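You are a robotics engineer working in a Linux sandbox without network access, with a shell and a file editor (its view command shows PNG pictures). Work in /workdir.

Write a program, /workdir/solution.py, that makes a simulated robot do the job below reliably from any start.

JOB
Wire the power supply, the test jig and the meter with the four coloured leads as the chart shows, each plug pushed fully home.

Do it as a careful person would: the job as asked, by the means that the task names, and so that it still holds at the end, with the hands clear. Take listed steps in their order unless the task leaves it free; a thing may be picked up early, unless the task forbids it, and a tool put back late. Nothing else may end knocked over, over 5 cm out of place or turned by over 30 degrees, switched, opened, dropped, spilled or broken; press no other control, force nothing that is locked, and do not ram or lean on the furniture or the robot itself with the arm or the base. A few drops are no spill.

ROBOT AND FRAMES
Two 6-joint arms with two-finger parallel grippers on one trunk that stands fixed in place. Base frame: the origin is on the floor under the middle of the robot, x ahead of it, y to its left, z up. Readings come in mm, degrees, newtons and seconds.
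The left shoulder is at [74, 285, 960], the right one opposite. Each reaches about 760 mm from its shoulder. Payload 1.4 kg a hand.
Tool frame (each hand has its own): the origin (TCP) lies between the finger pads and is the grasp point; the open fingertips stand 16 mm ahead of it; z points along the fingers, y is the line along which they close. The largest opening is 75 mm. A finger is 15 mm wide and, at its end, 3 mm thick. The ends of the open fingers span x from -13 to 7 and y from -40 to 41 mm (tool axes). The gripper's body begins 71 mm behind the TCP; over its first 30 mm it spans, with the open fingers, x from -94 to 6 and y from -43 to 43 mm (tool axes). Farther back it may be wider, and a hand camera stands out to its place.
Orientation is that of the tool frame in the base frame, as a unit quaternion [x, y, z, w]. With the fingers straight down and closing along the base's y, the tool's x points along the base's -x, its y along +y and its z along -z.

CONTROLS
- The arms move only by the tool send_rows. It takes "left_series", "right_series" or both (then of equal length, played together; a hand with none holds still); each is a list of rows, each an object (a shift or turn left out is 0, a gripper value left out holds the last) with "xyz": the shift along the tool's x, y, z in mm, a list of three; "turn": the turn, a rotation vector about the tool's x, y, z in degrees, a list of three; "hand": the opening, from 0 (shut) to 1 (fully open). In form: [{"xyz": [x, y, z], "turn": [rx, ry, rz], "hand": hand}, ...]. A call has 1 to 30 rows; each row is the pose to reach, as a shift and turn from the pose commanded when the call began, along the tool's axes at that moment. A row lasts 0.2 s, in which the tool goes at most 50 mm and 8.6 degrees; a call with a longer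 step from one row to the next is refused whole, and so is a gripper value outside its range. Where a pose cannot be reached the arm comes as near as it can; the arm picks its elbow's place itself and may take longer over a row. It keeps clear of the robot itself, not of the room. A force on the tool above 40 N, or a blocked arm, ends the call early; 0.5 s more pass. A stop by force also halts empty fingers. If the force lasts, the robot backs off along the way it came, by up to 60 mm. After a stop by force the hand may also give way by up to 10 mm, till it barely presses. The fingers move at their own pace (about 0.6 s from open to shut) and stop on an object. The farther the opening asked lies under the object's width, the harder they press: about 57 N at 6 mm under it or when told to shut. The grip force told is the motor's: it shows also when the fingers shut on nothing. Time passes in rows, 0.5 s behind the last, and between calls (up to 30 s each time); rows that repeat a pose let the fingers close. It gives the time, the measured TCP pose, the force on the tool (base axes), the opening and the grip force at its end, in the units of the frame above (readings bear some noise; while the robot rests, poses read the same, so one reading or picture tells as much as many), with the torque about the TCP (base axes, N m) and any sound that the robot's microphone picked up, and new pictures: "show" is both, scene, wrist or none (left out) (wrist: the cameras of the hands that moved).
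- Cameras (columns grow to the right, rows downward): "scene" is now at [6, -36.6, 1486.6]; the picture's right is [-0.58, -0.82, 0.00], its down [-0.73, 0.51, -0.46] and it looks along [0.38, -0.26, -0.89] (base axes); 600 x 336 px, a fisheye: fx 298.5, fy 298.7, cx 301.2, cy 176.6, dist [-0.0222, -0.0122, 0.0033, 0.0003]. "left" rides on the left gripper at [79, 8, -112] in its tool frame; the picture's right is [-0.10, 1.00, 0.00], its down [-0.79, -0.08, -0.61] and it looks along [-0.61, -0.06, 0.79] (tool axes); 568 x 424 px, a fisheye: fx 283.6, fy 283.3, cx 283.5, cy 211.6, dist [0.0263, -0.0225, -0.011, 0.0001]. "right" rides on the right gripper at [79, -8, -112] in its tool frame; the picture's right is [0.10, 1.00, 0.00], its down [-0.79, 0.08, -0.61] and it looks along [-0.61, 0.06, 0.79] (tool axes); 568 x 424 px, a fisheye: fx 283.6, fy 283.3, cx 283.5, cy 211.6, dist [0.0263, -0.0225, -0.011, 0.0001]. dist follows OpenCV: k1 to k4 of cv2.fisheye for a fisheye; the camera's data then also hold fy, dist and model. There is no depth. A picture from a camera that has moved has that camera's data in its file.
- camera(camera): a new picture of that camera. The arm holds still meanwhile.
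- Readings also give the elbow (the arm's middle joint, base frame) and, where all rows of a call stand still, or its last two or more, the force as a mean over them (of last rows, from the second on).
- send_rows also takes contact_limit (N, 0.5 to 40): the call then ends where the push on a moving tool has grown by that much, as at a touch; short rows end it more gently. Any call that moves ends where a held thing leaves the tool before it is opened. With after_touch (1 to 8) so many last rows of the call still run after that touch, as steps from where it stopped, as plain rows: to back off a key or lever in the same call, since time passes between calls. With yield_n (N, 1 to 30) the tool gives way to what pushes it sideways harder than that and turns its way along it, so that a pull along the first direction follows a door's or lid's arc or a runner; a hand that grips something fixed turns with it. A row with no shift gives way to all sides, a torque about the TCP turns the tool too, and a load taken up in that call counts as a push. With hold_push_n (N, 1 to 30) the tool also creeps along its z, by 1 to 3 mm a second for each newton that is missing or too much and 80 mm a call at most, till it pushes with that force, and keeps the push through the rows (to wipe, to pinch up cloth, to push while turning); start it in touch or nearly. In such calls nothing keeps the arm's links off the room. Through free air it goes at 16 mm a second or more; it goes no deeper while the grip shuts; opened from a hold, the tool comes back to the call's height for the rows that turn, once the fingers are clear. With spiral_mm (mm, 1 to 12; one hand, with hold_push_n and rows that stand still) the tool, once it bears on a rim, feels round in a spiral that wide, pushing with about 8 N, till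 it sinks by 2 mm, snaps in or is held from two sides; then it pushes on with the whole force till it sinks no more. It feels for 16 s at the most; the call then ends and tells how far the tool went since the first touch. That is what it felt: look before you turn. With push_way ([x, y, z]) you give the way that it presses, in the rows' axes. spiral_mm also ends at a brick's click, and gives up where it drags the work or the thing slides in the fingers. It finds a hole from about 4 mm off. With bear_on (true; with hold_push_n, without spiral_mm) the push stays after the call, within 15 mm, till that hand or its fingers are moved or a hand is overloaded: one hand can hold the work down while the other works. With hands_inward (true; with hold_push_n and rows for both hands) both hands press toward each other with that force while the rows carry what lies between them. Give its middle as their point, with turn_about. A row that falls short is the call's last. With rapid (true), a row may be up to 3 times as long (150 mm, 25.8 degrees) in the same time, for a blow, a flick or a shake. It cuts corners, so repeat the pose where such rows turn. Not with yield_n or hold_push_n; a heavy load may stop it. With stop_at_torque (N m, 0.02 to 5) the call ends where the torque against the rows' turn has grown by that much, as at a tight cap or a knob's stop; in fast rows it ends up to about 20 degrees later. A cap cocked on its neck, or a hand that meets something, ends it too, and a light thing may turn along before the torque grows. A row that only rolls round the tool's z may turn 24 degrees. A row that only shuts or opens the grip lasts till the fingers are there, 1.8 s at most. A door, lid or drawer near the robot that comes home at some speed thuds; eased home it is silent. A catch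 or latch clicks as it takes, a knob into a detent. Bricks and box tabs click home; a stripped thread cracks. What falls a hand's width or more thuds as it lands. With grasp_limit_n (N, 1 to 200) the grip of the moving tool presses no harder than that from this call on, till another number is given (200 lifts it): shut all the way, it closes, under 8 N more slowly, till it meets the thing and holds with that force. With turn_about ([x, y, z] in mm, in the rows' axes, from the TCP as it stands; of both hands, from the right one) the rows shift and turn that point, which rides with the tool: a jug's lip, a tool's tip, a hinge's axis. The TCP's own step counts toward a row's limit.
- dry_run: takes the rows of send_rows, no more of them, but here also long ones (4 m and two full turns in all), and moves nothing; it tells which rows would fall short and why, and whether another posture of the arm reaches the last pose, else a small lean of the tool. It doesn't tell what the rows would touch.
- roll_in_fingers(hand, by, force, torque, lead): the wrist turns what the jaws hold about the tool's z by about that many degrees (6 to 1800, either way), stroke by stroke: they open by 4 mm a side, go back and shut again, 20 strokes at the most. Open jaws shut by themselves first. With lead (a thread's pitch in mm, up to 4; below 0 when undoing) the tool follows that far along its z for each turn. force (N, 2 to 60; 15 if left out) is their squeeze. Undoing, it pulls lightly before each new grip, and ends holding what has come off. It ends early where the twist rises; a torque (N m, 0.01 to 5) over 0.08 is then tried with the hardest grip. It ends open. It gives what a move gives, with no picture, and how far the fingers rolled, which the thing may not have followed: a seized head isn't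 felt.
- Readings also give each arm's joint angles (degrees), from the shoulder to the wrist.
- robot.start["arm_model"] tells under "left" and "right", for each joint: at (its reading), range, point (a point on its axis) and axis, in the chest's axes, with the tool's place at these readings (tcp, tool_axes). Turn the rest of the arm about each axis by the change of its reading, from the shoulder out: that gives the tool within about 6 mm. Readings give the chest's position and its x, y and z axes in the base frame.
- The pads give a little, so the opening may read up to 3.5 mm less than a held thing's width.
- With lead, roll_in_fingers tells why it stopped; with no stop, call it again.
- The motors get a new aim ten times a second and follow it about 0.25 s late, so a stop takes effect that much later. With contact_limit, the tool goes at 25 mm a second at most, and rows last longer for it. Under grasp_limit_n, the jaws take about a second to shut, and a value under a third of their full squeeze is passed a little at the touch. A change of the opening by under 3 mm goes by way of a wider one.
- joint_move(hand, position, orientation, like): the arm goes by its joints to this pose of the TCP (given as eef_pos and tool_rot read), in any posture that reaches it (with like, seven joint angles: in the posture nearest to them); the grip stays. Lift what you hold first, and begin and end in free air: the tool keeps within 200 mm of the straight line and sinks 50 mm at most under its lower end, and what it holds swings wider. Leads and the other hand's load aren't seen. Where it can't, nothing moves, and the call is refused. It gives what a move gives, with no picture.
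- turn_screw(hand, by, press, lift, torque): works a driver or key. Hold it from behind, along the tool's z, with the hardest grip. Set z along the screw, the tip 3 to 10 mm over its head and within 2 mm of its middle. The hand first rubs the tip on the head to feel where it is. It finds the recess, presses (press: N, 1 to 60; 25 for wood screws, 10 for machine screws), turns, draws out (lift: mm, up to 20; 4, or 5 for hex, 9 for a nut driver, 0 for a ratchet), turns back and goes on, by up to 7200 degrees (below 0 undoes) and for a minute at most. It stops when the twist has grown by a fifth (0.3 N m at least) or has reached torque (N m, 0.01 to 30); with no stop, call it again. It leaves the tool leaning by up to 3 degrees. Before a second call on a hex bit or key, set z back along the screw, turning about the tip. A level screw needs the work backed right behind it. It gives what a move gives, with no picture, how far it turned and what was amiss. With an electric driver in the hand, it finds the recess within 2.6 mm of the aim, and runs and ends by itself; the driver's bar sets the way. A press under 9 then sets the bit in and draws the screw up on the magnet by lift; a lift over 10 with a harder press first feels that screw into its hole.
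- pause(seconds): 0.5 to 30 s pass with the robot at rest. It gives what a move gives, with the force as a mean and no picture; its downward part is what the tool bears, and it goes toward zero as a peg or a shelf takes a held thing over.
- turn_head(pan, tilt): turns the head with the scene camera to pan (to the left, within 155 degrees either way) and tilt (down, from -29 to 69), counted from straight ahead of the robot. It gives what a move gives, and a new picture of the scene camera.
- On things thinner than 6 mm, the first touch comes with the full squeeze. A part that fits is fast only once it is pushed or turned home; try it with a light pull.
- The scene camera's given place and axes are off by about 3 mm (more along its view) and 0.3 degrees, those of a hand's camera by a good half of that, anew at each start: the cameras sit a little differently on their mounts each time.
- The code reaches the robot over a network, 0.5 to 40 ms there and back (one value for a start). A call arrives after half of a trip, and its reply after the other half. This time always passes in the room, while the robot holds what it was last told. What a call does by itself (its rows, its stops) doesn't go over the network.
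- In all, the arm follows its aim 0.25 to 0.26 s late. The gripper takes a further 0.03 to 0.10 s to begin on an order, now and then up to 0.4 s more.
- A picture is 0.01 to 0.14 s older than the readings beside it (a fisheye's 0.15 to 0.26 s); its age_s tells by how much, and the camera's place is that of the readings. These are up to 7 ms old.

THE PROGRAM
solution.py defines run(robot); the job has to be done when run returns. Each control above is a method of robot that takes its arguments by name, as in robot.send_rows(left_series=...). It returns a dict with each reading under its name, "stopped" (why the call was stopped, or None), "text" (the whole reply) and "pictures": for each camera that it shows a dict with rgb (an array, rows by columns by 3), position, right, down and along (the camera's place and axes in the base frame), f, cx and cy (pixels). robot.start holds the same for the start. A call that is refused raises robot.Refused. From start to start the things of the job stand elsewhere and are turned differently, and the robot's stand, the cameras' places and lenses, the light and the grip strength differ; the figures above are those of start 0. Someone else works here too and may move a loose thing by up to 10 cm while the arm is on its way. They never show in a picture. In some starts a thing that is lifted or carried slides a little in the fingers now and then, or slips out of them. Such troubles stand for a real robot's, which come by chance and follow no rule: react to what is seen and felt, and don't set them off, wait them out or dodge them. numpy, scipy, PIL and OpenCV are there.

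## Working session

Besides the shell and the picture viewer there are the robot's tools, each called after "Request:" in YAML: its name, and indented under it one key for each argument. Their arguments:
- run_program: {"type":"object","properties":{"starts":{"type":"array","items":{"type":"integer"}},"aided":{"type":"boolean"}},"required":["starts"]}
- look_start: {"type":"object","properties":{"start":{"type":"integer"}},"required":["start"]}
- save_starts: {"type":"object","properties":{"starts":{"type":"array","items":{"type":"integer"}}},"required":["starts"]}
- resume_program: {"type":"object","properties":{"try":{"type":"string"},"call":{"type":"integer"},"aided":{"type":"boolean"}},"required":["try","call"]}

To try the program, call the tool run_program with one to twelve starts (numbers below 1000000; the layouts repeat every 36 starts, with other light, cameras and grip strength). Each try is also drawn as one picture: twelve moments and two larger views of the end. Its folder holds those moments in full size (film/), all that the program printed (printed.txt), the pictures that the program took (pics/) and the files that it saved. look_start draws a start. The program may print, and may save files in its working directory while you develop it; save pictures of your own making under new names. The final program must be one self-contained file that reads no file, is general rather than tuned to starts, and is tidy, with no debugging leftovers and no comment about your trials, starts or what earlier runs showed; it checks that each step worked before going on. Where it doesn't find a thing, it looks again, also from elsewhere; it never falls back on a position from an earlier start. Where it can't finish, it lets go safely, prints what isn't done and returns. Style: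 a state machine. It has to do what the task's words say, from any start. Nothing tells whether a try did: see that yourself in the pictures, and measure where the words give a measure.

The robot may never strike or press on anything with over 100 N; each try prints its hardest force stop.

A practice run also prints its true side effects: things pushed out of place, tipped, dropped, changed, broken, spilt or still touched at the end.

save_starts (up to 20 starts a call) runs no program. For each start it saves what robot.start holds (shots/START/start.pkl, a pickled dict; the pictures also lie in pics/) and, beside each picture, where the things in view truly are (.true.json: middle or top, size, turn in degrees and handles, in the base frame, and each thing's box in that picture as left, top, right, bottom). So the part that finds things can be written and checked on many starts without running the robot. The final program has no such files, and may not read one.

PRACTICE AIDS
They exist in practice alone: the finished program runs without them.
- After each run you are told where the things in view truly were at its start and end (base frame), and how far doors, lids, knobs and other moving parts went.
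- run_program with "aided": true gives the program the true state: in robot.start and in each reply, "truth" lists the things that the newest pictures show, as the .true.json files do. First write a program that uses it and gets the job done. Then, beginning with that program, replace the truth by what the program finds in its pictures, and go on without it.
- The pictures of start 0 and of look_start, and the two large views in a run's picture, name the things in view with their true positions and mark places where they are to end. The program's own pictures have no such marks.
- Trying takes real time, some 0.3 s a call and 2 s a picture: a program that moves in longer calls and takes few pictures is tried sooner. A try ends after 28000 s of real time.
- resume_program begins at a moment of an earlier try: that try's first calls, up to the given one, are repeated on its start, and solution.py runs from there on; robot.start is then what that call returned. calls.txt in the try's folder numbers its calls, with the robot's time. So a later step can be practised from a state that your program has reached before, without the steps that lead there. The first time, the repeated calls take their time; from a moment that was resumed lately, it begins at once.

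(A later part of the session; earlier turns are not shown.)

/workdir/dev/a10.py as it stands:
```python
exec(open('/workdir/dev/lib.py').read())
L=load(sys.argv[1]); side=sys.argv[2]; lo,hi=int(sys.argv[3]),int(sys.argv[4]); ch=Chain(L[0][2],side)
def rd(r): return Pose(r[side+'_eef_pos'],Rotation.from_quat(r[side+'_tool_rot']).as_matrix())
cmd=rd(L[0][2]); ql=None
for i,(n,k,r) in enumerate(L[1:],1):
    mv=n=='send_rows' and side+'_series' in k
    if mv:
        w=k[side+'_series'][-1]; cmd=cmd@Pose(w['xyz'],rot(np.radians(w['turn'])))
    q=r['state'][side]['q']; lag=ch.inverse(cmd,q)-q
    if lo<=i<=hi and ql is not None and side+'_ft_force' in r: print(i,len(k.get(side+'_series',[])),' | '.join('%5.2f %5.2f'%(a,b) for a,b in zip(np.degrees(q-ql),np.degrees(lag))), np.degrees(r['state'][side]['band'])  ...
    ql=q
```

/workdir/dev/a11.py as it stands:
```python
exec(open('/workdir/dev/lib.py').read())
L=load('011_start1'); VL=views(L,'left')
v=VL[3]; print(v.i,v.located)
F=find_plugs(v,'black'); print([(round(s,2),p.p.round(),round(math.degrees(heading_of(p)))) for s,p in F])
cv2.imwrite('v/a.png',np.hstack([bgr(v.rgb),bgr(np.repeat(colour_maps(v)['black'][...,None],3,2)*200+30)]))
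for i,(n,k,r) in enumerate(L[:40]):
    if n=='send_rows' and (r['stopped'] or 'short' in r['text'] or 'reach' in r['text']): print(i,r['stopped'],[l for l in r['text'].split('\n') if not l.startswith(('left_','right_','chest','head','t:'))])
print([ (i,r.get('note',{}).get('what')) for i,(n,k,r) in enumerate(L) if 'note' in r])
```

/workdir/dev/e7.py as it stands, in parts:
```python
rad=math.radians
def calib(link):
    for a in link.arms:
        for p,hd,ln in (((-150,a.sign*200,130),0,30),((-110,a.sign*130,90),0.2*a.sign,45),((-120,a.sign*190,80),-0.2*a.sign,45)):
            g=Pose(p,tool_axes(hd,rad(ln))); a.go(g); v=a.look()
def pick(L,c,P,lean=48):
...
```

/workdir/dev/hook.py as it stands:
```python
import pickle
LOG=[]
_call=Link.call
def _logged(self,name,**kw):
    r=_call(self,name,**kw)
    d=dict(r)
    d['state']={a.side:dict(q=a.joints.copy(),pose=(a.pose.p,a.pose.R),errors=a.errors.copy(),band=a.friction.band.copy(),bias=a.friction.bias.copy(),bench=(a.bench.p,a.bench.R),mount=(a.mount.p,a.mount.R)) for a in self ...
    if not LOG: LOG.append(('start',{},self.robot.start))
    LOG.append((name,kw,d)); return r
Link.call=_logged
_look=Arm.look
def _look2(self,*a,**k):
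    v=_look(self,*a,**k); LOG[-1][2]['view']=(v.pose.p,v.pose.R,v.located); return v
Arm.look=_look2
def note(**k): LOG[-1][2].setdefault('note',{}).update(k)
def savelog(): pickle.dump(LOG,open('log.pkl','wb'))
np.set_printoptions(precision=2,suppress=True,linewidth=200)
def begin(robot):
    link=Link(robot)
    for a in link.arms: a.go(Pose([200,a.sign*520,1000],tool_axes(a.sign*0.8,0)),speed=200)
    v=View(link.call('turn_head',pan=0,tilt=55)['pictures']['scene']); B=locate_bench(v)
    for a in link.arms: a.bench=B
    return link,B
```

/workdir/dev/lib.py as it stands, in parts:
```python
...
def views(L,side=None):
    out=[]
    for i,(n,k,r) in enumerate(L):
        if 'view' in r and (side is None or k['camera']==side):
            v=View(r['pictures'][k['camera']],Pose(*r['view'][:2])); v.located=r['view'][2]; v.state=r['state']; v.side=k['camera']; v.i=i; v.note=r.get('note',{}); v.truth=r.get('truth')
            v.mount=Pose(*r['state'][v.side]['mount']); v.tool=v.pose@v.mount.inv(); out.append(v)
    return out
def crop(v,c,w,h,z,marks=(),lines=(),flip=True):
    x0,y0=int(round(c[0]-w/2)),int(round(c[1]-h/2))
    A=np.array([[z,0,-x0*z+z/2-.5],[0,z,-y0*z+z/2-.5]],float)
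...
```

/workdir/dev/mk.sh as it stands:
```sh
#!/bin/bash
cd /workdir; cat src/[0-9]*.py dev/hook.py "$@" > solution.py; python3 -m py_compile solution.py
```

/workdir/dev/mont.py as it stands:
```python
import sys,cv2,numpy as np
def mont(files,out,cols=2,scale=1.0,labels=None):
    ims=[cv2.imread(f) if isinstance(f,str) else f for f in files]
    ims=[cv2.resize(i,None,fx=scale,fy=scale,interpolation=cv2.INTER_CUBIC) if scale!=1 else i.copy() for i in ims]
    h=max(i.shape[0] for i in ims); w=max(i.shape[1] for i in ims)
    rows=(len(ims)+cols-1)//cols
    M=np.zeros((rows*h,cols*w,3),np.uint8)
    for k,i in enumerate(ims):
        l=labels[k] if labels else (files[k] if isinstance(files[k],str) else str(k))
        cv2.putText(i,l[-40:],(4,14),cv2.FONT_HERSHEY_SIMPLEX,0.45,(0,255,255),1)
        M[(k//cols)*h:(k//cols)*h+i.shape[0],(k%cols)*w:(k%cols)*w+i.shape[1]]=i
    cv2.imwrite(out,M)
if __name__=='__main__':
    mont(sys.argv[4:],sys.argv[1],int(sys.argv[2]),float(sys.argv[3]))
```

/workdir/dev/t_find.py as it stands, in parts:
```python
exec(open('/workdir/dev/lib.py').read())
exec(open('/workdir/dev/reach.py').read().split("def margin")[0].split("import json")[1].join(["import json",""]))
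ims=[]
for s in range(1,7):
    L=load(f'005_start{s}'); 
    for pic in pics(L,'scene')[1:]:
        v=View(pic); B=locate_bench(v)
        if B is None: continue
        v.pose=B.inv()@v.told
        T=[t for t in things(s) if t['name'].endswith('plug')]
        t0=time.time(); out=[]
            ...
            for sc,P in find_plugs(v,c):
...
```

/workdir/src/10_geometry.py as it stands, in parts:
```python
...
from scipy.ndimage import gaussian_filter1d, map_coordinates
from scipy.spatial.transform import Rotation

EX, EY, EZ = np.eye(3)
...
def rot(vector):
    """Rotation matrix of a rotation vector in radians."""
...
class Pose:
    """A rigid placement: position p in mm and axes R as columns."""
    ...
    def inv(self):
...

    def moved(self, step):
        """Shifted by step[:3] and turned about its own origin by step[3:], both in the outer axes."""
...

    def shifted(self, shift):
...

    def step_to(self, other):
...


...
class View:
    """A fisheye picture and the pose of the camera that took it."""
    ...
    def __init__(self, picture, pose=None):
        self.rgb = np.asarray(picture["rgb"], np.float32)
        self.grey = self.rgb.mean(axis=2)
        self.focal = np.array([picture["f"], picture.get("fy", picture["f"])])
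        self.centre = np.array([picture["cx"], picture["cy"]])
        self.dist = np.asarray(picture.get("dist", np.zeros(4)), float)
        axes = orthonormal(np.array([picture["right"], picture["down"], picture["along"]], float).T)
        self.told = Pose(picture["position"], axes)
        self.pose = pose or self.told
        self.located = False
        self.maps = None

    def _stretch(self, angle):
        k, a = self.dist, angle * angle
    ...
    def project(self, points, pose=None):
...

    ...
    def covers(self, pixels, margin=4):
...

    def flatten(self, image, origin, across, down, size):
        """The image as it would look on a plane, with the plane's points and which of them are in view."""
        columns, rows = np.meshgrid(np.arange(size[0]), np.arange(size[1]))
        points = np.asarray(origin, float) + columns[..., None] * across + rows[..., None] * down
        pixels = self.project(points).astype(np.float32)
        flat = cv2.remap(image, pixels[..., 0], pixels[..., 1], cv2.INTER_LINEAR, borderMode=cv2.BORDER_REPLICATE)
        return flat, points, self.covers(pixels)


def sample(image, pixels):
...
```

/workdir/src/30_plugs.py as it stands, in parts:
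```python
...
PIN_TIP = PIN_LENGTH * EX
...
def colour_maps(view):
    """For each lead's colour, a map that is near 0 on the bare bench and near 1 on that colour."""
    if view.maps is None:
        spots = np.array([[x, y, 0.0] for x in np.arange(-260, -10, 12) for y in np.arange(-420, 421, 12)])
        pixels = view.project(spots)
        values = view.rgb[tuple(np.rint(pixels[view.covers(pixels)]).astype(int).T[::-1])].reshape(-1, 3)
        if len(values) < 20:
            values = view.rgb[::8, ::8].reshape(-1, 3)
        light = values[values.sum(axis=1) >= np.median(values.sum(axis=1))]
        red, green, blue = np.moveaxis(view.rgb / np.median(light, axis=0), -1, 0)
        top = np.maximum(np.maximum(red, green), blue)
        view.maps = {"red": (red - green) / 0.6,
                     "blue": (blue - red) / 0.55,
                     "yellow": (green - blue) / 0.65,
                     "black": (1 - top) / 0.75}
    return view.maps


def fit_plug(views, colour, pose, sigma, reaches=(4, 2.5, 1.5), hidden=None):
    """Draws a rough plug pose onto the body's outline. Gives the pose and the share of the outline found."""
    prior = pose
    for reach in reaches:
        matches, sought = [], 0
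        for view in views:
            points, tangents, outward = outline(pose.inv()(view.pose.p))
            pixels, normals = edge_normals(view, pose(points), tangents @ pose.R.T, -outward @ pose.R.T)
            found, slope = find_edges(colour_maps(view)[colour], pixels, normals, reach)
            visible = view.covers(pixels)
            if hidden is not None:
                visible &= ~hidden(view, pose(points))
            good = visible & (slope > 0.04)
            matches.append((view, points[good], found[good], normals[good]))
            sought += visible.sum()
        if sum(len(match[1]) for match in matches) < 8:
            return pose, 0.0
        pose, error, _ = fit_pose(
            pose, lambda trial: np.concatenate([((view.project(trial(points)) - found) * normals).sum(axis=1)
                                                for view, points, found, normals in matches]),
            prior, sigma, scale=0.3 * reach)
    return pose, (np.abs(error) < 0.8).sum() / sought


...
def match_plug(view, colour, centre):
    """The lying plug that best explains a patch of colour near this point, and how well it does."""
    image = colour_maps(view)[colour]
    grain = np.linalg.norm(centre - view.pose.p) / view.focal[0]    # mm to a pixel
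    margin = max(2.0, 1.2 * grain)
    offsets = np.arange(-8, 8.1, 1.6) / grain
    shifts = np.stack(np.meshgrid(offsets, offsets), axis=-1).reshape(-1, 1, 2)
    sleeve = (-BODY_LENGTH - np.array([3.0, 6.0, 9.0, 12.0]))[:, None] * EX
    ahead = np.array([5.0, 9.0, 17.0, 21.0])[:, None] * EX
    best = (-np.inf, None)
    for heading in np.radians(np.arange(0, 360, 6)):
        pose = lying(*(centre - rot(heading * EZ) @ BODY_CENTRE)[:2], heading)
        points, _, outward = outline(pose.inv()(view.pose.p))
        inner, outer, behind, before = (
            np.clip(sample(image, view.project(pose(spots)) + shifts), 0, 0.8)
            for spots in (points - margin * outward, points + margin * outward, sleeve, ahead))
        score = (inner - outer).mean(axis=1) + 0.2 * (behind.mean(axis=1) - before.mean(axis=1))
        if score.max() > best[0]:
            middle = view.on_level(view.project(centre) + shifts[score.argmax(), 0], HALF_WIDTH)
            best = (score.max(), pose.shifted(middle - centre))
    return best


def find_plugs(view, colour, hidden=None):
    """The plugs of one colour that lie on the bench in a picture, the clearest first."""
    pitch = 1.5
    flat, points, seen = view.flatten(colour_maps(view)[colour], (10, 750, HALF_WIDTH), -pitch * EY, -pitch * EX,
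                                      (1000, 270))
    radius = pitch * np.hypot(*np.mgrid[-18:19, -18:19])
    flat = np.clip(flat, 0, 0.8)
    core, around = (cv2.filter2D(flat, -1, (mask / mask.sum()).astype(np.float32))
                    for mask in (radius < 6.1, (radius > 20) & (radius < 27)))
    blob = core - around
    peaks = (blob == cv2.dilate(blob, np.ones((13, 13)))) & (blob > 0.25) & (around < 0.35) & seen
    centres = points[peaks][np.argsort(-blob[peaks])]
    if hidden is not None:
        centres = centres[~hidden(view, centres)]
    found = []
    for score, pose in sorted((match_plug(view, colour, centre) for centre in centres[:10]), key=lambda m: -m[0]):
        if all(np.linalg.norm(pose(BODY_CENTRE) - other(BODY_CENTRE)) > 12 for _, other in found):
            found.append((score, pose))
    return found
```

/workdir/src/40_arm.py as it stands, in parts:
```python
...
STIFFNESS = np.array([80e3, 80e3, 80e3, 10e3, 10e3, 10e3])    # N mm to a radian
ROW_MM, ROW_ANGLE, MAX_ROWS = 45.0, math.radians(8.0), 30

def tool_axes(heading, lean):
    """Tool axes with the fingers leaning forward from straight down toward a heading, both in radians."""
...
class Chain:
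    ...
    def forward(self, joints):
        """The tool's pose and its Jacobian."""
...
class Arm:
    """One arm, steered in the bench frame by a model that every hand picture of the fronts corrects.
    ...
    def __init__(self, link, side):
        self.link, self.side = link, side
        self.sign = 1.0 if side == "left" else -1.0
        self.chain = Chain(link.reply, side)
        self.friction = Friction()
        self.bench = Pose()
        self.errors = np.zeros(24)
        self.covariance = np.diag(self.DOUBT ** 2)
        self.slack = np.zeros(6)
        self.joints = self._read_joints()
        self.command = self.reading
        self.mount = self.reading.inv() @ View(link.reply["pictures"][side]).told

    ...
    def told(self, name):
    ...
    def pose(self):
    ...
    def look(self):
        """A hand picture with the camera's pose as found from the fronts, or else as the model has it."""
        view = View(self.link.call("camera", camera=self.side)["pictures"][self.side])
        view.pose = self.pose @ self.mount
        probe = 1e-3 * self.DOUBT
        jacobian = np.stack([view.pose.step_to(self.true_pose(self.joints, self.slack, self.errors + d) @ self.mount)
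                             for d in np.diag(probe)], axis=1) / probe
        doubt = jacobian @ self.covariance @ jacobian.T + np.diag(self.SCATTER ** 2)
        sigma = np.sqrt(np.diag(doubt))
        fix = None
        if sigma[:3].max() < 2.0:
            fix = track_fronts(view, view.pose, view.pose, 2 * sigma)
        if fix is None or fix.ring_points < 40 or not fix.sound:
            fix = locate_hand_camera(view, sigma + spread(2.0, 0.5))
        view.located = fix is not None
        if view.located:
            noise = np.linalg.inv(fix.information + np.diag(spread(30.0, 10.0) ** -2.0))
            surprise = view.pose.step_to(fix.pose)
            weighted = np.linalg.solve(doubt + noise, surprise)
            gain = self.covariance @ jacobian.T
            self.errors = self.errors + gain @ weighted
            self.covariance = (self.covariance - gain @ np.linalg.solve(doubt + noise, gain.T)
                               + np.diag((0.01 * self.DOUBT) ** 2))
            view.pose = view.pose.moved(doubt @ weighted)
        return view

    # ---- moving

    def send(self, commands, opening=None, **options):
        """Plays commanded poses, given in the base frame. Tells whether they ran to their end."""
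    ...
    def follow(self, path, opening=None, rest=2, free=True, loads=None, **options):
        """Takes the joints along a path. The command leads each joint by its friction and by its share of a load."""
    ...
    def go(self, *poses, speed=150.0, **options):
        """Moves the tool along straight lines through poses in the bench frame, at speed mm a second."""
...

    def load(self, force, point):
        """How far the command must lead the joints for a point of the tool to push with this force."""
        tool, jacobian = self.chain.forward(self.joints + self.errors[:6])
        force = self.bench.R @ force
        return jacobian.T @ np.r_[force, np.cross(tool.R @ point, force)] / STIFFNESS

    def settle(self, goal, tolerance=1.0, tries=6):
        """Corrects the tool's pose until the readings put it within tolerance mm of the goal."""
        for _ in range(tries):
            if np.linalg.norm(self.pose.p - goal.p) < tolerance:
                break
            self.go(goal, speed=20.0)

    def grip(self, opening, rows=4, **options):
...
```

View /workdir/v/a.png

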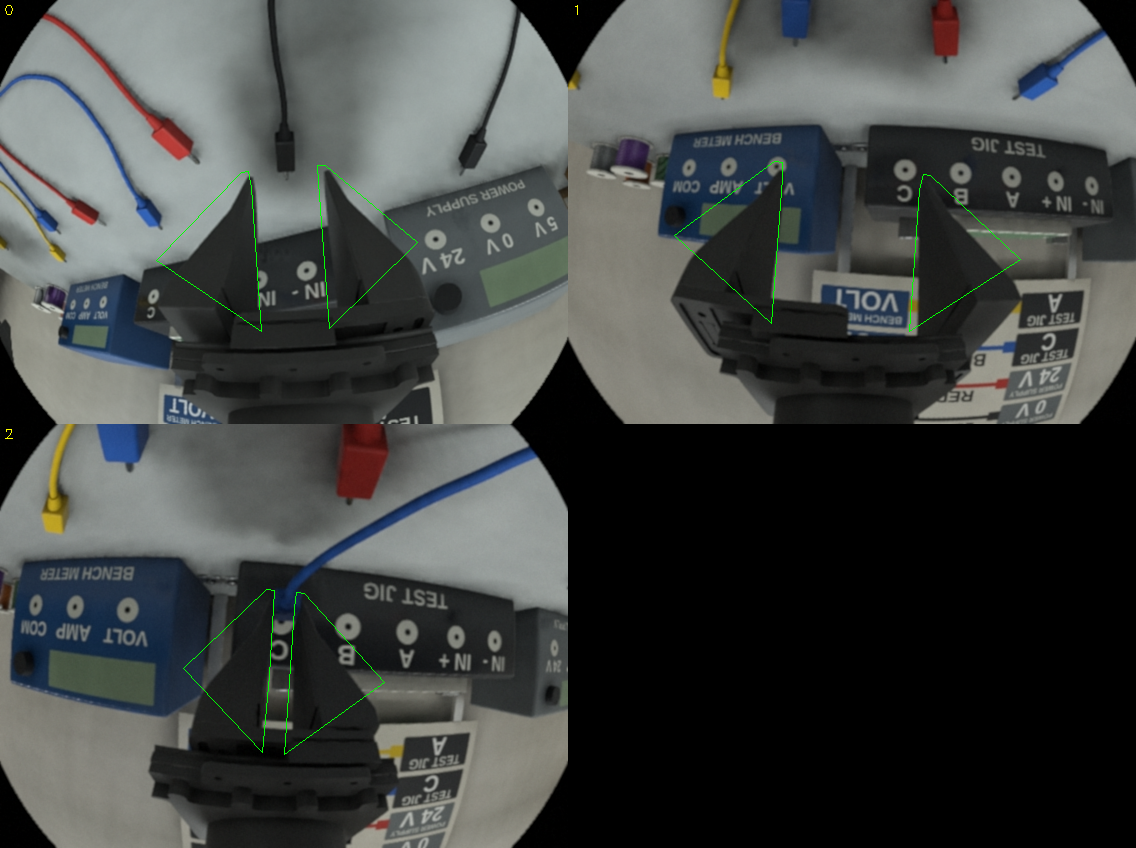

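```bash
cd /workdir; python3 - <<'E'
s=open('src/10_geometry.py').read()
s=s.replace('''        self.maps = None
''','''        self.maps = None
        self.blind = np.zeros(self.grey.shape, np.uint8)
''')
s=s.replace('''    def flatten(self''','''    def block(self, corners):
        """Marks what lies behind the convex body with these corners as hidden."""
        cv2.fillConvexPoly(self.blind, cv2.convexHull(np.rint(self.project(corners)).astype(np.int32)), 1)

    def shows(self, pixels):
        return self.covers(pixels) & (sample(self.blind, pixels) == 0)

    def flatten(self''')
s=s.replace("return flat, points, self.covers(pixels)","return flat, points, self.shows(pixels)")
s=s.replace("from scipy.spatial.transform","from scipy.optimize import nnls\nfrom scipy.spatial.transform")
open('src/10_geometry.py','w').write(s)

s=open('src/30_plugs.py').read()
a=s.index('        red, green, blue = np.moveaxis'); b=s.index('    return view.maps')
s=s[:a]+'''        red, green, blue = np.moveaxis(np.log(view.rgb / np.median(light, axis=0) + 0.08), -1, 0)
        view.maps = {"red": (red - green) / 1.1,
                     "blue": (blue - red) / 1.1,
                     "yellow": (green - blue) / 1.3,
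                     "black": -np.maximum(np.maximum(red, green), blue) / 1.2}
'''+s[b:]
s=s.replace("reaches=(4, 2.5, 1.5), hidden=None)","reaches=(4, 2.5, 1.5))").replace('''            visible = view.covers(pixels)
            if hidden is not None:
                visible &= ~hidden(view, pose(points))
''','''            visible = view.shows(pixels)
''').replace("def find_plugs(view, colour, hidden=None)","def find_plugs(view, colour)").replace('''    if hidden is not None:
        centres = centres[~hidden(view, centres)]
''','').replace("    flat = np.clip(flat, 0, 0.8)\n","").replace(" & (around < 0.35)","")
s=s.replace('''            np.clip(sample(image, view.project(pose(spots)) + shifts), 0, 0.8)''','''            sample(image, view.project(pose(spots)) + shifts)''')
s=s.replace('''        score = (inner - outer).mean(axis=1) + 0.2 * (behind.mean(axis=1) - before.mean(axis=1))
''','''        contrast = np.sort(np.clip(inner - outer, -0.2, 0.7), axis=1)
        score = (contrast.mean(axis=1) + contrast[:, :len(points) // 3].mean(axis=1)) / 2
        score += 0.2 * np.clip(behind.mean(axis=1) - before.mean(axis=1), -0.5, 0.5)
''')
open('src/30_plugs.py','w').write(s)

s=open('src/40_arm.py').read()
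s=s.replace('''            view.pose = view.pose.moved(doubt @ weighted)
''','''            view.pose = view.pose.moved(doubt @ weighted)
        view.tool = view.pose @ self.mount.inv()
        for side in (-1, 1):
            view.block(view.tool((FINGER + self.told("opening") / 2 * EY) * [1, side, 1]))
''')
s=s.replace("ROW_MM, ROW_ANGLE","FINGER = np.array([(9, 0, 19), (9, 7, 19), (-4, 0, 19), (-11, 0, 8), (-58, 0, -38), (9, 26, -45), (9, 26, -70)], float)\nROW_MM, ROW_ANGLE",1)
s=s.replace('''                self.command = self.reading
                return False''','''                for arm in self.link.arms:
                    arm.command = arm.reading
                return False''')
s=s.replace('''    def load(self, force''','''    def jacobian(self, point):
        """How a point of the tool and the tool's axes move in the bench frame with each joint."""
        tool, jacobian = self.chain.forward(self.joints + self.errors[:6])
        jacobian[:3] += np.cross(jacobian[3:].T, tool.R @ point).T
        return np.vstack([self.bench.R.T @ jacobian[:3], self.bench.R.T @ jacobian[3:]])

    def ways_toward(self, point, direction):
        """The way for each joint to turn so that the point advances and can still be steered to all sides."""
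        jacobian = self.jacobian(point)
        ways = np.sign(np.linalg.solve(jacobian, np.r_[direction, 0, 0, 0]) + 1e-12)
        ways[4] = -ways[0] * np.sign(jacobian[1, 0] * jacobian[1, 4])
        return ways

    def take_up(self, ways):
        """Loads each joint toward its way until it has just begun to turn."""
        nudge = np.radians([0.35, 0.15, 0.2, 0.15, 0.2, 0.1])
        self.follow([self.joints + ways * nudge * share for share in (0.25, 0.5, 0.75, 1.0)])

    def creep(self, point, step, ways):
        """Moves a point of the tool by a small step without turning any joint back, which keeps friction steady."""
        weight = np.array([0.35, 1.0, 1.0, 15.0, 25.0, 25.0])
        matrix = np.vstack([weight[:, None] * self.jacobian(point) * ways, 10 * np.eye(6)])
        turn = ways * nnls(matrix, np.r_[weight * step, np.zeros(6)])[0]
        aim, count = self.joints + self.lag, 2 + int(np.abs(turn).max() / math.radians(0.25))
        shares = np.minimum(np.arange(1, count + 3) / count, 1.0)
        return self.send([self.chain.forward(aim + share * turn)[0] for share in shares])

    def load(self, force''')
a=s.index('        tool, jacobian = self.chain.forward(self.joints + self.errors[:6])\n        force'); b=s.index('    def settle')
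s=s[:a]+"        return self.jacobian(point)[:3].T @ force / STIFFNESS\n\n"+s[b:]
open('src/40_arm.py','w').write(s)
s=open('dev/lib.py').read()
s=s.replace("out.append(v)\n","""out.append(v)
            v.opening=[x for _,_,x in L[:i+1] if v.side+'_opening' in x][-1][v.side+'_opening']
            for sd in (-1,1): v.block(v.tool((FINGER+v.opening/2*EY)*[1,sd,1]))
""")
open('dev/lib.py','w').write(s)
E
python3 dev/t_find.py | cut -c1-900 | sed 's/; [a-z]* 0\.[01][0-9] FALSE([-0-9,]*)//g; s/; [a-z]* -0\.[0-9]* FALSE([-0-9,]*)//g'; python3 dev/a11.py | head -2
```

```text
1 1.4s bla 0.74 (0,-3,3°); bla 0.72 (2,-2,-3°); bla 0.51 FALSE(-228,724); bla 0.43 FALSE(4,7); bla 0.38 FALSE(10,-132); bla 0.37 FALSE(5,41); bla 0.37 FALSE(-377,-493); bla 0.37 FALSE(1,-56); bla 0.35 FALSE(8,132); red 0.57 (0,-2,-2°); red 0.55 (1,-2,0°); blu 0.58 (1,-4,0°); blu 0.58 (2,-3,-1°); blu 0.27 FALSE(5,-366); blu 0.27 FALSE(-5,531); blu 0.22 FALSE(6,-182); yel 0.50 (-1,-3,-5°); yel 0.45 (0,-4,0°); yel 0.42 FALSE(-10,516); yel 0.24 FALSE(4,604)
2 1.7s bla 0.75 (11,-1,-1°); bla 0.69 (11,-1,-2°); bla 0.62 FALSE(-227,712); bla 0.40 FALSE(8,39); bla 0.40 FALSE(6,-39); bla 0.39 FALSE(8,-133); bla 0.37 FALSE(8,133); bla 0.37 FALSE(-377,-496); bla 0.31 FALSE(-371,-760); bla 0.31 FALSE(-306,115); red 0.64 (10,-1,-4°); red 0.58 (10,-2,2°); red 0.23 FALSE(-174,-1); blu 0.65 (8,0,1°); blu 0.64 (9,0,1°); blu 0.29 FALSE(-199,-185); blu 0.28 FALSE(-209,-186); blu 0.28 FALSE(-7,528); blu 0.27 FALSE(0,-337); blu 0.27 FALSE(-227,-187); blu 0.22 FALSE(8,-181); blu 0.21 FALSE(-304,-92); blu 0.20 FALSE(4,-281); yel 0.55 (10,-2,1°); yel 0.52 (9,-2,1°); yel 0.48 FALSE(-10,514); yel 0.29 FALSE(-349,-313); yel 0.29 FALSE(1,602); yel 0.25 FALSE(-341,-325)
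3 1.3s bla 0.76 (7,-6,-1°); bla 0.71 (3,-4,-175°); bla 0.37 FALSE(6,-39); bla 0.36 FALSE(8,134); bla 0.35 FALSE(8,-132); bla 0.35 FALSE(2,42); bla 0.35 FALSE(-378,-496); bla 0.32 FALSE(5,-13); bla 0.29 FALSE(-338,738); bla 0.28 FALSE(0,-88); red 0.64 (6,-4,0°); red 0.62 (7,-4,0°); blu 0.64 (6,-5,5°); blu 0.60 (5,-5,-1°); blu 0.28 FALSE(-5,530); blu 0.28 FALSE(-174,-197); blu 0.25 FALSE(4,-365); blu 0.22 FALSE(-145,-192); blu 0.20 FALSE(10,-181); yel 0.53 (6,-4,-4°); yel 0.52 (7,-4,2°); yel 0.40 FALSE(-10,515); yel 0.27 FALSE(4,604)
4 1.3s bla 0.79 (1,0,1°); bla 0.69 (1,0,1°); bla 0.40 FALSE(8,-134); bla 0.39 FALSE(7,-40); bla 0.38 FALSE(7,37); bla 0.34 FALSE(9,134); bla 0.33 FALSE(-375,-394); bla 0.32 FALSE(-375,598); bla 0.31 FALSE(-331,-631); bla 0.29 FALSE(1,104); red 0.62 (-1,1,0°); red 0.55 (0,1,0°); blu 0.60 (-1,1,-5°); blu 0.56 (-1,0,1°); blu 0.29 FALSE(7,-369); blu 0.25 FALSE(-4,527); blu 0.24 FALSE(-310,-110); blu 0.22 FALSE(5,-181); blu 0.21 FALSE(-306,-79); yel 0.52 (-2,-1,1°); yel 0.49 (-3,0,1°); yel 0.34 FALSE(-3,520); yel 0.28 FALSE(4,600)
5 1.5s bla 0.74 (2,1,1°); bla 0.71 (3,0,1°); bla 0.39 FALSE(2,6); bla 0.38 FALSE(11,132); bla 0.37 FALSE(11,-133); bla 0.37 FALSE(-378,-495); bla 0.36 FALSE(0,-43); bla 0.35 FALSE(6,39); bla 0.31 FALSE(-383,-733); bla 0.26 FALSE(2,-79); red 0.55 (2,2,-3°); red 0.53 (3,3,2°); red 0.21 FALSE(-298,19); blu 0.57 (5,1,-3°); blu 0.54 (5,0,2°); blu 0.30 FALSE(-4,529); blu 0.29 FALSE(2,-337); blu 0.23 FALSE(6,-181); blu 0.20 FALSE(1,-276); yel 0.49 (4,0,-1°); yel 0.46 (5,1,-1°); yel 0.40 FALSE(-9,514); yel 0.26 FALSE(3,603)
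6 1.5s bla 0.78 (4,-1,0°); bla 0.77 (4,-1,0°); bla 0.41 FALSE(6,37); bla 0.39 FALSE(6,-39); bla 0.38 FALSE(5,-133); bla 0.36 FALSE(9,134); bla 0.34 FALSE(-327,-445); bla 0.32 FALSE(2,6); bla 0.29 FALSE(0,-91); bla 0.28 FALSE(0,-77); red 0.64 (2,1,-1°); red 0.59 (4,1,-2°); blu 0.64 (3,0,-4°); blu 0.56 (0,0,3°); blu 0.26 FALSE(6,-369); blu 0.26 FALSE(-6,527); blu 0.26 FALSE(-216,-151); blu 0.22 FALSE(8,-181); yel 0.52 (1,0,0°); yel 0.50 (2,-1,0°); yel 0.43 FALSE(-10,515); yel 0.25 FALSE(1,601)
18 True
[(np.float32(0.8), array([-45., 260.,   6.]), -24), (np.float32(0.66), array([-98., 123.,   6.]), -18), (np.float32(0.36), array([   0., -486.,    6.]), -78), (np.float32(0.28), array([   8., -135.,    6.]), -78), (np.float32(0.26), array([   6., -182.,    6.]), 168), (np.float32(0.23), array([-122.,  -65.,    6.]), 18), (np.float32(0.23), array([-86.,  -4.,   6.]), -6), (np.float32(0.2), array([-114.,  272.,    6.]), -36)]
```

```bash
cd /workdir; cat > dev/e8.py <<'E'
exec_marker=0
E
sed -n '1,/^    return G/p' dev/e7.py > dev/pick.py; sed -i 's/at(16)/at(15)/g; s/L.settle(at(15),0.7,3); //' dev/pick.py
cat > dev/e8.py <<'E'
def run(robot):
    try:
        link,B=begin(robot); L,Rr=link.arms
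        head=View(link.reply['pictures']['scene']); head.pose=B.inv()@head.told
        calib(link)
        for c,sy in (('black',100),('red',50),('yellow',0),('blue',-100)):
            A,O=(L,Rr) if sy>0 else (Rr,L)
            Ps=sorted((p for s,p in find_plugs(head,c)[:2]),key=lambda p:abs(p.p[1]))
            O.go(O.pose.shifted([-30,0,80]),Pose((-150,O.sign*280,150),tool_axes(0,rad(30))))
            G=pick(A,c,Ps[0]); home=A.pose; tip=G(PIN_TIP)
            def to(x,dy=0,dz=0,pitch=0): return Pose((x,sy+dy,43+dz),rot(rad(pitch)*EY))@Pose(-PIN_TIP)@G.inv()
            A.go(to(-70,0,0,25)); A.look(); note(G=(G.p,G.R),c=c,what='tilt')
            O.go(Pose((-85,sy+O.sign*110,110),tool_axes(-O.sign*rad(60),rad(25))),opening=75)
            A.go(to(-40),to(-28),speed=60); ways=A.ways_toward(tip,EX); A.take_up(ways); A.look(); note(G=(G.p,G.R),c=c,what='x-28')
            for x in (-22,-17,-13,-10,-7,-5,-4):
                A.creep(tip,np.r_[np.array([x,sy,43])-A.pose(tip),A.pose.step_to(to(x))[3:]],ways)
                e=A.pose(tip)-[x,sy,43]
                if x in (-17,-10,-4):
                    v=A.look(); note(G=(G.p,G.R),c=c,what='x%d'%x); print(x,e,np.degrees(to(x).step_to(A.pose)[3:]),'seen',v.tool(tip)-[x,sy,43],A.pose(tip)-[x,sy,43]); O.look()
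                else: print(x,e)
            O.go(O.pose.shifted([-30,O.sign*100,80]))
            A.go(to(-40),home,home.shifted([0,0,-38])); A.grip(30); A.go(home.shifted([0,0,40]))
    finally:
        savelog()
E
dev/mk.sh dev/pick.py dev/e8.py
```

```text
(no output)
```

Request:
run_program:
  starts: [1]
  aided: true

```text
start 1: the program ran to its end; ended at 328 s after 165 calls; force stops 5, the hardest at 40 N; side effects: none; picture: runs/012_start1/film.png
truly, at the start (base frame, mm): black test lead middle [351.0, 235.0, 743.0]; black plug middle [482.0, 265.0, 746.0], turned -111.0 degrees; black plug middle [428.0, 125.0, 746.0], turned -111.0 degrees; red test lead middle [284.0, -26.0, 744.0]; red plug middle [384.0, 62.0, 746.0], turned -84.0 degrees; red plug middle [406.0, -85.0, 746.0], turned -82.0 degrees; blue test lead middle [309.0, -54.0, 743.0]; blue plug middle [440.0, -17.0, 746.0], turned -107.0 degrees; blue plug middle [390.0, -159.0, 746.0], turned -108.0 degrees; yellow test lead middle [310.0, -240.0, 743.0]; yellow plug middle [444.0, -234.0, 746.0], turned -121.0 degrees; yellow plug middle [366.0, -362.0, 746.0], turned -121.0 degrees
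truly, at the end (base frame, mm): black test lead middle [350.0, 199.0, 743.0]; black plug middle [483.0, 263.0, 746.0], turned -96.0 degrees; black plug middle [434.0, 94.0, 746.0], turned -104.0 degrees; red test lead middle [287.0, -10.0, 744.0]; red plug middle [388.0, 66.0, 746.0], turned -89.0 degrees; red plug middle [409.0, -86.0, 746.0], turned -94.0 degrees; blue test lead middle [315.0, -55.0, 743.0]; blue plug middle [454.0, -12.0, 746.0], turned -103.0 degrees; blue plug middle [390.0, -159.0, 746.0], turned -108.0 degrees; yellow test lead middle [309.0, -241.0, 743.0]; yellow plug middle [443.0, -234.0, 746.0], turned -120.0 degrees; yellow plug middle [366.0, -362.0, 746.0], turned -121.0 degrees; spool of purple wire middle [545.0, -460.0, 763.0], turned -90.0 degrees; spool of green wire middle [630.0, -460.0, 763.0], turned -90.0 degrees; carton of crimps middle [545.0, 460.0, 760.0], turned -91.0 degrees; spool of grey wire middle [545.0, -545.0, 763.0], turned -90.0 degrees
fit black 0.68 1.0 [-95.92 121.16   5.52] [ -0.49  -3.12 -21.3 ]
at [-2.04  1.26 -1.02 -0.25  0.33  0.61]
at [ 2.02  1.72  0.71 -0.05 -0.18 -0.36]
11.8 50.9
-22 [-31.89  -0.37  -6.32]
-17 [-36.69  -0.33  -6.22] [ 0.6  11.93 -0.3 ] seen [-36.97  -0.61  -6.64] [-36.84  -0.47  -6.37]
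-13 [-40.33  -0.26  -6.07]
-10 [-42.81  -0.28  -5.56] [ 0.53 11.76 -0.32] seen [-43.18  -0.67  -6.08] [-42.99  -0.41  -5.78]
-7 [-45.65  -0.43  -5.43]
-5 [-47.36  -0.58  -5.21]
-4 [-48.28  -0.62  -4.9 ] [ 0.49 11.66 -0.34] seen [-48.13  -0.79  -5.26] [-48.23  -0.67  -5.  ]
fit red 0.8 0.95 [-141.22   63.85    5.78] [-1.23 -0.9   6.11]
at [ 0.51 -0.35 -3.73  0.    0.95 -0.87]
at [ 1.61  1.43 -0.9   0.38  0.12 -0.44]
11.8 51.3
-22 [ 0.6   2.74 -2.89]
-17 [-2.28  2.4  -1.76] [ 0.49  1.12 -0.1 ] seen [-2.53  2.66 -2.09] [-2.41  2.55 -2.  ]
-13 [-2.18  2.07 -0.65]
-10 [-1.25 -0.16 -0.18] [0.31 0.64 0.03] seen [-1.36  0.58 -0.24] [-1.3   0.12 -0.34]
-7 [ 2.51 -1.42  1.39]
-5 [ 0.67 -1.52  1.49]
-4 [ 1.54 -1.45  2.77] [-0.04 -0.22  0.22] seen [ 1.43 -1.54  2.82] [ 1.5  -1.47  2.72]
fit yellow 0.72 1.0 [ -82.36 -241.49    6.03] [  2.99  -0.56 -30.86]
at [-41.86  10.71 -15.21  -9.63   4.98   2.01]
at [59.48 -9.14 22.05  2.62 -9.35  0.58]
0.0 39.3
-22 [-13.88 -16.   -18.87]
-17 [-19.33 -17.22 -15.96] [-2.48 15.21  1.64] seen [-22.82 -16.9  -17.9 ] [-21.04 -17.26 -16.92]
-13 [-25.6  -18.03 -14.19]
-10 [-29.47 -19.62 -11.  ] [-5.92 20.01  1.46] seen [-34.12 -19.59 -12.82] [-31.41 -19.74 -11.75]
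-7 [-39.14 -20.84 -10.83]
-5 [-42.45 -21.19  -5.46]
-4 [-44.32 -22.73  -0.89] [-11.32  29.38   1.48] seen [-46.16 -22.44  -0.69] [-45.11 -22.73  -0.73]
fit blue 0.78 1.0 [-87.18 -19.51   3.3 ] [ -0.14  -2.69 -16.76]
at [-45.44 -30.67 -15.83  -7.28   5.62   3.99]
at [-26.35 -14.79   0.62  -4.85   4.14   2.4 ]
0.0 38.6
-22 [ 29.9    1.07 -37.28]
-17 [ 35.94   2.82 -20.63] [-4.33 33.58 -0.08] seen [ 36.31   3.24 -21.88] [ 36.15   2.98 -21.13]
-13 [31.31  3.77 -7.8 ]
-10 [21.7   3.2  -1.89] [-5.89 40.18  1.55] seen [22.15  3.55 -3.07] [21.89  3.32 -2.4 ]
-7 [14.98  1.3  -0.73]
-5 [11.02  0.45  0.51]
-4 [10.04  0.37  0.35] [-6.72 42.09  1.53] seen [10.53  0.63 -0.55] [10.19  0.44  0.01]
```

```bash
cd /workdir; cat > dev/stops.py <<'E'
exec(open('/workdir/dev/lib.py').read())
L=load(sys.argv[1])
for i,(n,k,r) in enumerate(L):
    if n in('send_rows','joint_move'):
        ex=[l[:170] for l in r['text'].split('\n') if not l.startswith(('left_','right_','chest','head','t:','left joints','right joints','stops so'))]
        if ex:
            sd='left' if 'left_series' in k else 'right'
            print(i,sd,np.round(r['state'][sd]['pose'][0]),ex)
E
python3 dev/stops.py 012_start1
```

```text
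29 right [-85. -17. 116.] ['right hand out of reach, approached as far as the arm can: row 14 (row 14: the arm would meet the other arm; short by 7.0 mm and 1.0 degrees)']
30 left [-93. 102.  55.] ['left hand out of reach, approached as far as the arm can: row 8 (row 8: the arm would meet the other arm; short by 12.0 mm and 1.0 degrees)']
33 left [-90. 102.  56.] ['left hand out of reach, approached as far as the arm can: row 9 (row 9: the arm would meet the other arm; short by 4.0 mm and 0.0 degrees)']
34 left [-90. 102.  56.] ['left hand out of reach, approached as far as the arm can: row 3 (row 3: the arm would meet the other arm; short by 4.0 mm and 0.0 degrees)']
37 left [-90. 102.  56.] ['left hand out of reach, approached as far as the arm can: row 2 (row 2: the arm would meet the other arm; short by 3.0 mm and 0.0 degrees)']
39 left [-89. 102.  56.] ['left hand out of reach, approached as far as the arm can: row 3 (row 3: the arm would meet the other arm; short by 3.0 mm and 0.0 degrees)']
43 left [-89. 102.  56.] ['left hand out of reach, approached as far as the arm can: row 3 (row 3: the arm would meet the other arm; short by 4.0 mm and 0.0 degrees)']
44 left [-89. 102.  56.] ['left hand out of reach, approached as far as the arm can: row 3 (row 3: the arm would meet the other arm; short by 4.0 mm and 0.0 degrees)']
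45 left [-89. 101.  56.] ['left hand out of reach, approached as far as the arm can: row 3 (row 3: the arm would meet the other arm; short by 4.0 mm and 0.0 degrees)']
46 left [-89. 101.  57.] ['left hand out of reach, approached as far as the arm can: row 3 (row 3: the arm would meet the other arm; short by 4.0 mm and 0.0 degrees)']
47 left [-88. 101.  57.] ['left hand out of reach, approached as far as the arm can: row 3 (row 3: the arm would meet the other arm; short by 4.0 mm and 0.0 degrees)']
48 left [-89. 101.  57.] ['left hand out of reach, approached as far as the arm can: row 3 (row 3: the arm would meet the other arm; short by 4.0 mm and 0.0 degrees)']
51 right [-80. -18. 119.] ['right hand out of reach, approached as far as the arm can: row 1 (row 1: the arm would meet the other arm; short by 12.0 mm and 1.0 degrees)']
52 left [-123.   99.   72.] ['stopped in row 3 (right hand): the force on the tool passed its limit at 40 N (the readings are from after the stop) (hand on the other arm); the commanded pose is now th']
68 right [-96. -74.  45.] ['right hand out of reach, approached as far as the arm can: row 12 (row 12: the arm would meet the other arm; short by 7.0 mm and 2.0 degrees)']
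100 right [-58. -91.  16.] ['stopped in row 11 (right hand): the force on the tool passed its limit at 40 N (the readings are from after the stop); the commanded pose is now the measured one']
103 right [-36.  -0.  24.] ['right hand out of reach, approached as far as the arm can: row 6 (row 6: the arm would meet the other arm; short by 8.0 mm and 1.0 degrees)']
116 right [-23.   7.  52.] ['stopped in row 21 (right hand): the force on the tool passed its limit at 40 N (the readings are from after the stop); the commanded pose is now the measured one']
124 right [-26.  71.  36.] ['stopped in row 8 (right hand): the force on the tool passed its limit at 40 N (the readings are from after the stop); the commanded pose is now the measured one']
132 right [-140.  -26.   16.] ['stopped in row 5 (right hand): the force on the tool passed its limit at 40 N (the readings are from after the stop); the commanded pose is now the measured one']
140 left [-86.  15. 115.] ['left hand out of reach, approached as far as the arm can: row 14 (row 14: the arm would meet the other arm; short by 6.0 mm and 1.0 degrees)']
141 right [-145. -141.   28.] ['right hand out of reach, approached as far as the arm can: row 1 (row 1: the arm would meet the other arm; short by 36.0 mm and 7.0 degrees)']
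163 right [ -19. -119.   83.] ["right hand out of reach, approached as far as the arm can: row 1 (row 1: the arm can't take that pose from this posture; short by 22.0 mm and 2.0 degrees)"]
165 right [ -22. -120.   86.] ['right hand out of reach, approached as far as the arm can: row 1 (row 1: joint 4 at its end (1 is at the shoulder); short by 29.0 mm and 1.0 degrees)']
```

View /workdir/runs/012_start1/film.png

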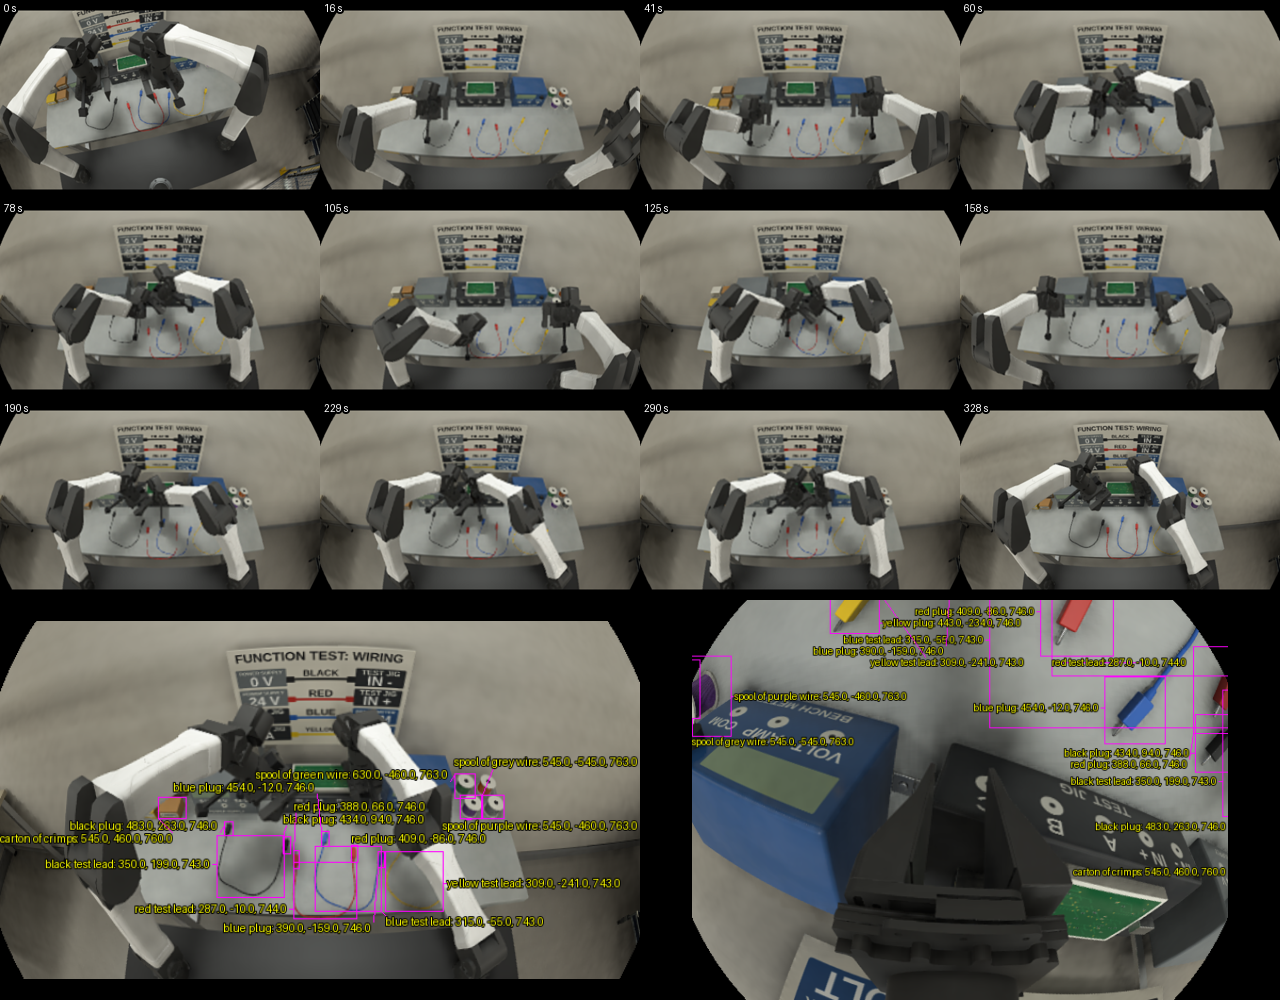

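```bash
cd /workdir; python3 dev/a10.py 012_start1 left 66 92
```

```text
66 11 -12.63 -2.28 | 14.45 -7.42 | -38.14 39.55 | 39.70 -57.54 | -23.09  0.07 | -9.17 -24.03 
68 0 -0.10 -2.18 | -0.03 -7.38 |  0.05 39.50 | -0.04 -57.50 | -0.21  0.28 | -0.31 -23.73 
69 17  2.18 -4.59 | -1.71 11.54 | 20.06 24.30 | -39.84 -66.31 | 12.47 -10.75 | -5.89 -24.79 
70 6 -0.34 -4.63 |  0.45 10.95 | -0.53 24.49 | -0.11 -65.48 | -0.08 -10.99 | -0.11 -24.64 [0.36 1.54 0.79 0.34 0.4  1.09]
72 9 -0.64 -3.91 |  0.49  9.15 | -1.58 25.75 |  0.30 -65.21 | -0.02 -11.13 | -0.58 -23.56 
73 7 -0.13 -3.54 |  0.13  8.56 | -0.59 25.96 |  0.41 -65.29 | -0.08 -11.03 | -0.11 -23.18 
76 9 -0.24 -3.15 |  0.35  7.91 | -0.72 25.78 | -0.11 -64.53 | -0.04 -10.95 | -0.22 -22.65 
77 8 -0.06 -2.97 |  0.63  7.25 | -1.17 26.04 |  0.40 -64.35 |  0.07 -10.97 |  0.00 -22.45 
80 7 -0.30 -2.76 |  0.76  6.45 | -1.55 26.84 |  0.29 -64.12 | -0.07 -10.91 | -0.27 -22.17 [0.36 1.54 0.79 0.34 0.4  1.09]
81 4 -0.00 -2.90 | -0.01  6.59 |  0.12 26.57 | -0.24 -63.63 |  0.11 -10.98 |  0.05 -22.37 
82 4 -0.12 -2.99 |  0.02  6.76 | -0.09 26.40 | -0.36 -63.06 |  0.04 -11.07 | -0.11 -22.42 
85 0 -0.02 -2.97 |  0.00  6.76 | -0.04 26.44 | -0.30 -62.75 | -0.04 -11.03 |  0.04 -22.46 
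86 12 12.02 -10.92 | -7.33 39.66 | 25.48 13.61 | -10.71 -89.89 | 10.34 -12.68 | 16.01 -32.82 
87 4 -0.10 -10.83 | -0.04 39.70 |  0.02 13.59 | -0.04 -89.85 | -0.05 -12.63 | -0.10 -32.72 
88 9  0.64 -5.99 | -16.49 30.95 | -2.07 35.56 | 17.43 -103.69 |  0.60 -9.44 |  0.96 -30.48 
89 17 -44.10 -17.28 | -14.28  8.79 | -3.48 19.61 | 25.89 -47.11 | -34.28 -24.41 | -39.17 -26.55 
90 0 -0.05 -17.24 |  0.07  8.73 | -0.17 19.78 |  0.10 -47.21 | -0.02 -24.39 | -0.04 -26.50 [0.44 1.4  0.84 0.35 0.45 1.18]
92 0 -0.02 -17.22 | -0.07  8.80 | -0.01 19.79 | -0.05 -47.15 |  0.00 -24.40 | -0.02 -26.48 
```

```bash
cd /workdir; python3 - <<'E'
s=open('src/40_arm.py').read()
s=s.replace('''                    arm.command = arm.reading
                return False''','''                    arm.command = arm.reading
                return False
            if "out of reach" in reply["text"]:
                self.command, self.adrift = self.reading, True
                return False''')
s=s.replace("        self.command = self.reading\n        self.mount","        self.command, self.adrift = self.reading, False\n        self.mount")
open('src/40_arm.py','w').write(s)
s=open('dev/hook.py').read()
s=s.replace("    LOG.append((name,kw,d)); return r","    LOG.append((name,kw,d)); return r\n_send=Arm.send\ndef _send2(self,*a,**k):\n    ok=_send(self,*a,**k); LOG[-1][2]['lag']=(self.side,self.lag,ok); return ok\nArm.send=_send2")
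open('dev/hook.py','w').write(s)
open('dev/a10.py','w').write('''exec(open('/workdir/dev/lib.py').read())
L=load(sys.argv[1]); side=sys.argv[2]; lo,hi=int(sys.argv[3]),int(sys.argv[4]); ql=None
for i,(n,k,r) in enumerate(L[1:],1):
    q=r['state'][side]['q']
    if 'lag' in r and r['lag'][0]==side:
        if lo<=i<=hi and ql is not None: print(i,'%2d'%len(k.get(side+'_series',[])),' | '.join('%5.2f %5.2f'%(a,b) for a,b in zip(np.degrees(q-ql),np.degrees(r['lag'][1]))), Pose(*r['state'][side]['pose']).p)
        ql=q
''')
s=open('dev/e8.py').read()
s=s.replace("O.go(Pose((-85,sy+O.sign*110,110),tool_axes(-O.sign*rad(60),rad(25))),opening=75)","O.go(Pose((-95,sy+O.sign*190,90),tool_axes(-O.sign*rad(62),rad(25))),opening=75)")
s=s.replace("Pose((-150,O.sign*280,150)","Pose((-150,O.sign*400,150)").replace("O.go(O.pose.shifted([-30,O.sign*100,80]))","O.go(Pose((-150,O.sign*400,150),tool_axes(0,rad(30))))")
open('dev/e8.py','w').write(s)
E
dev/mk.sh dev/pick.py dev/e8.py
```

```text
(no output)
```

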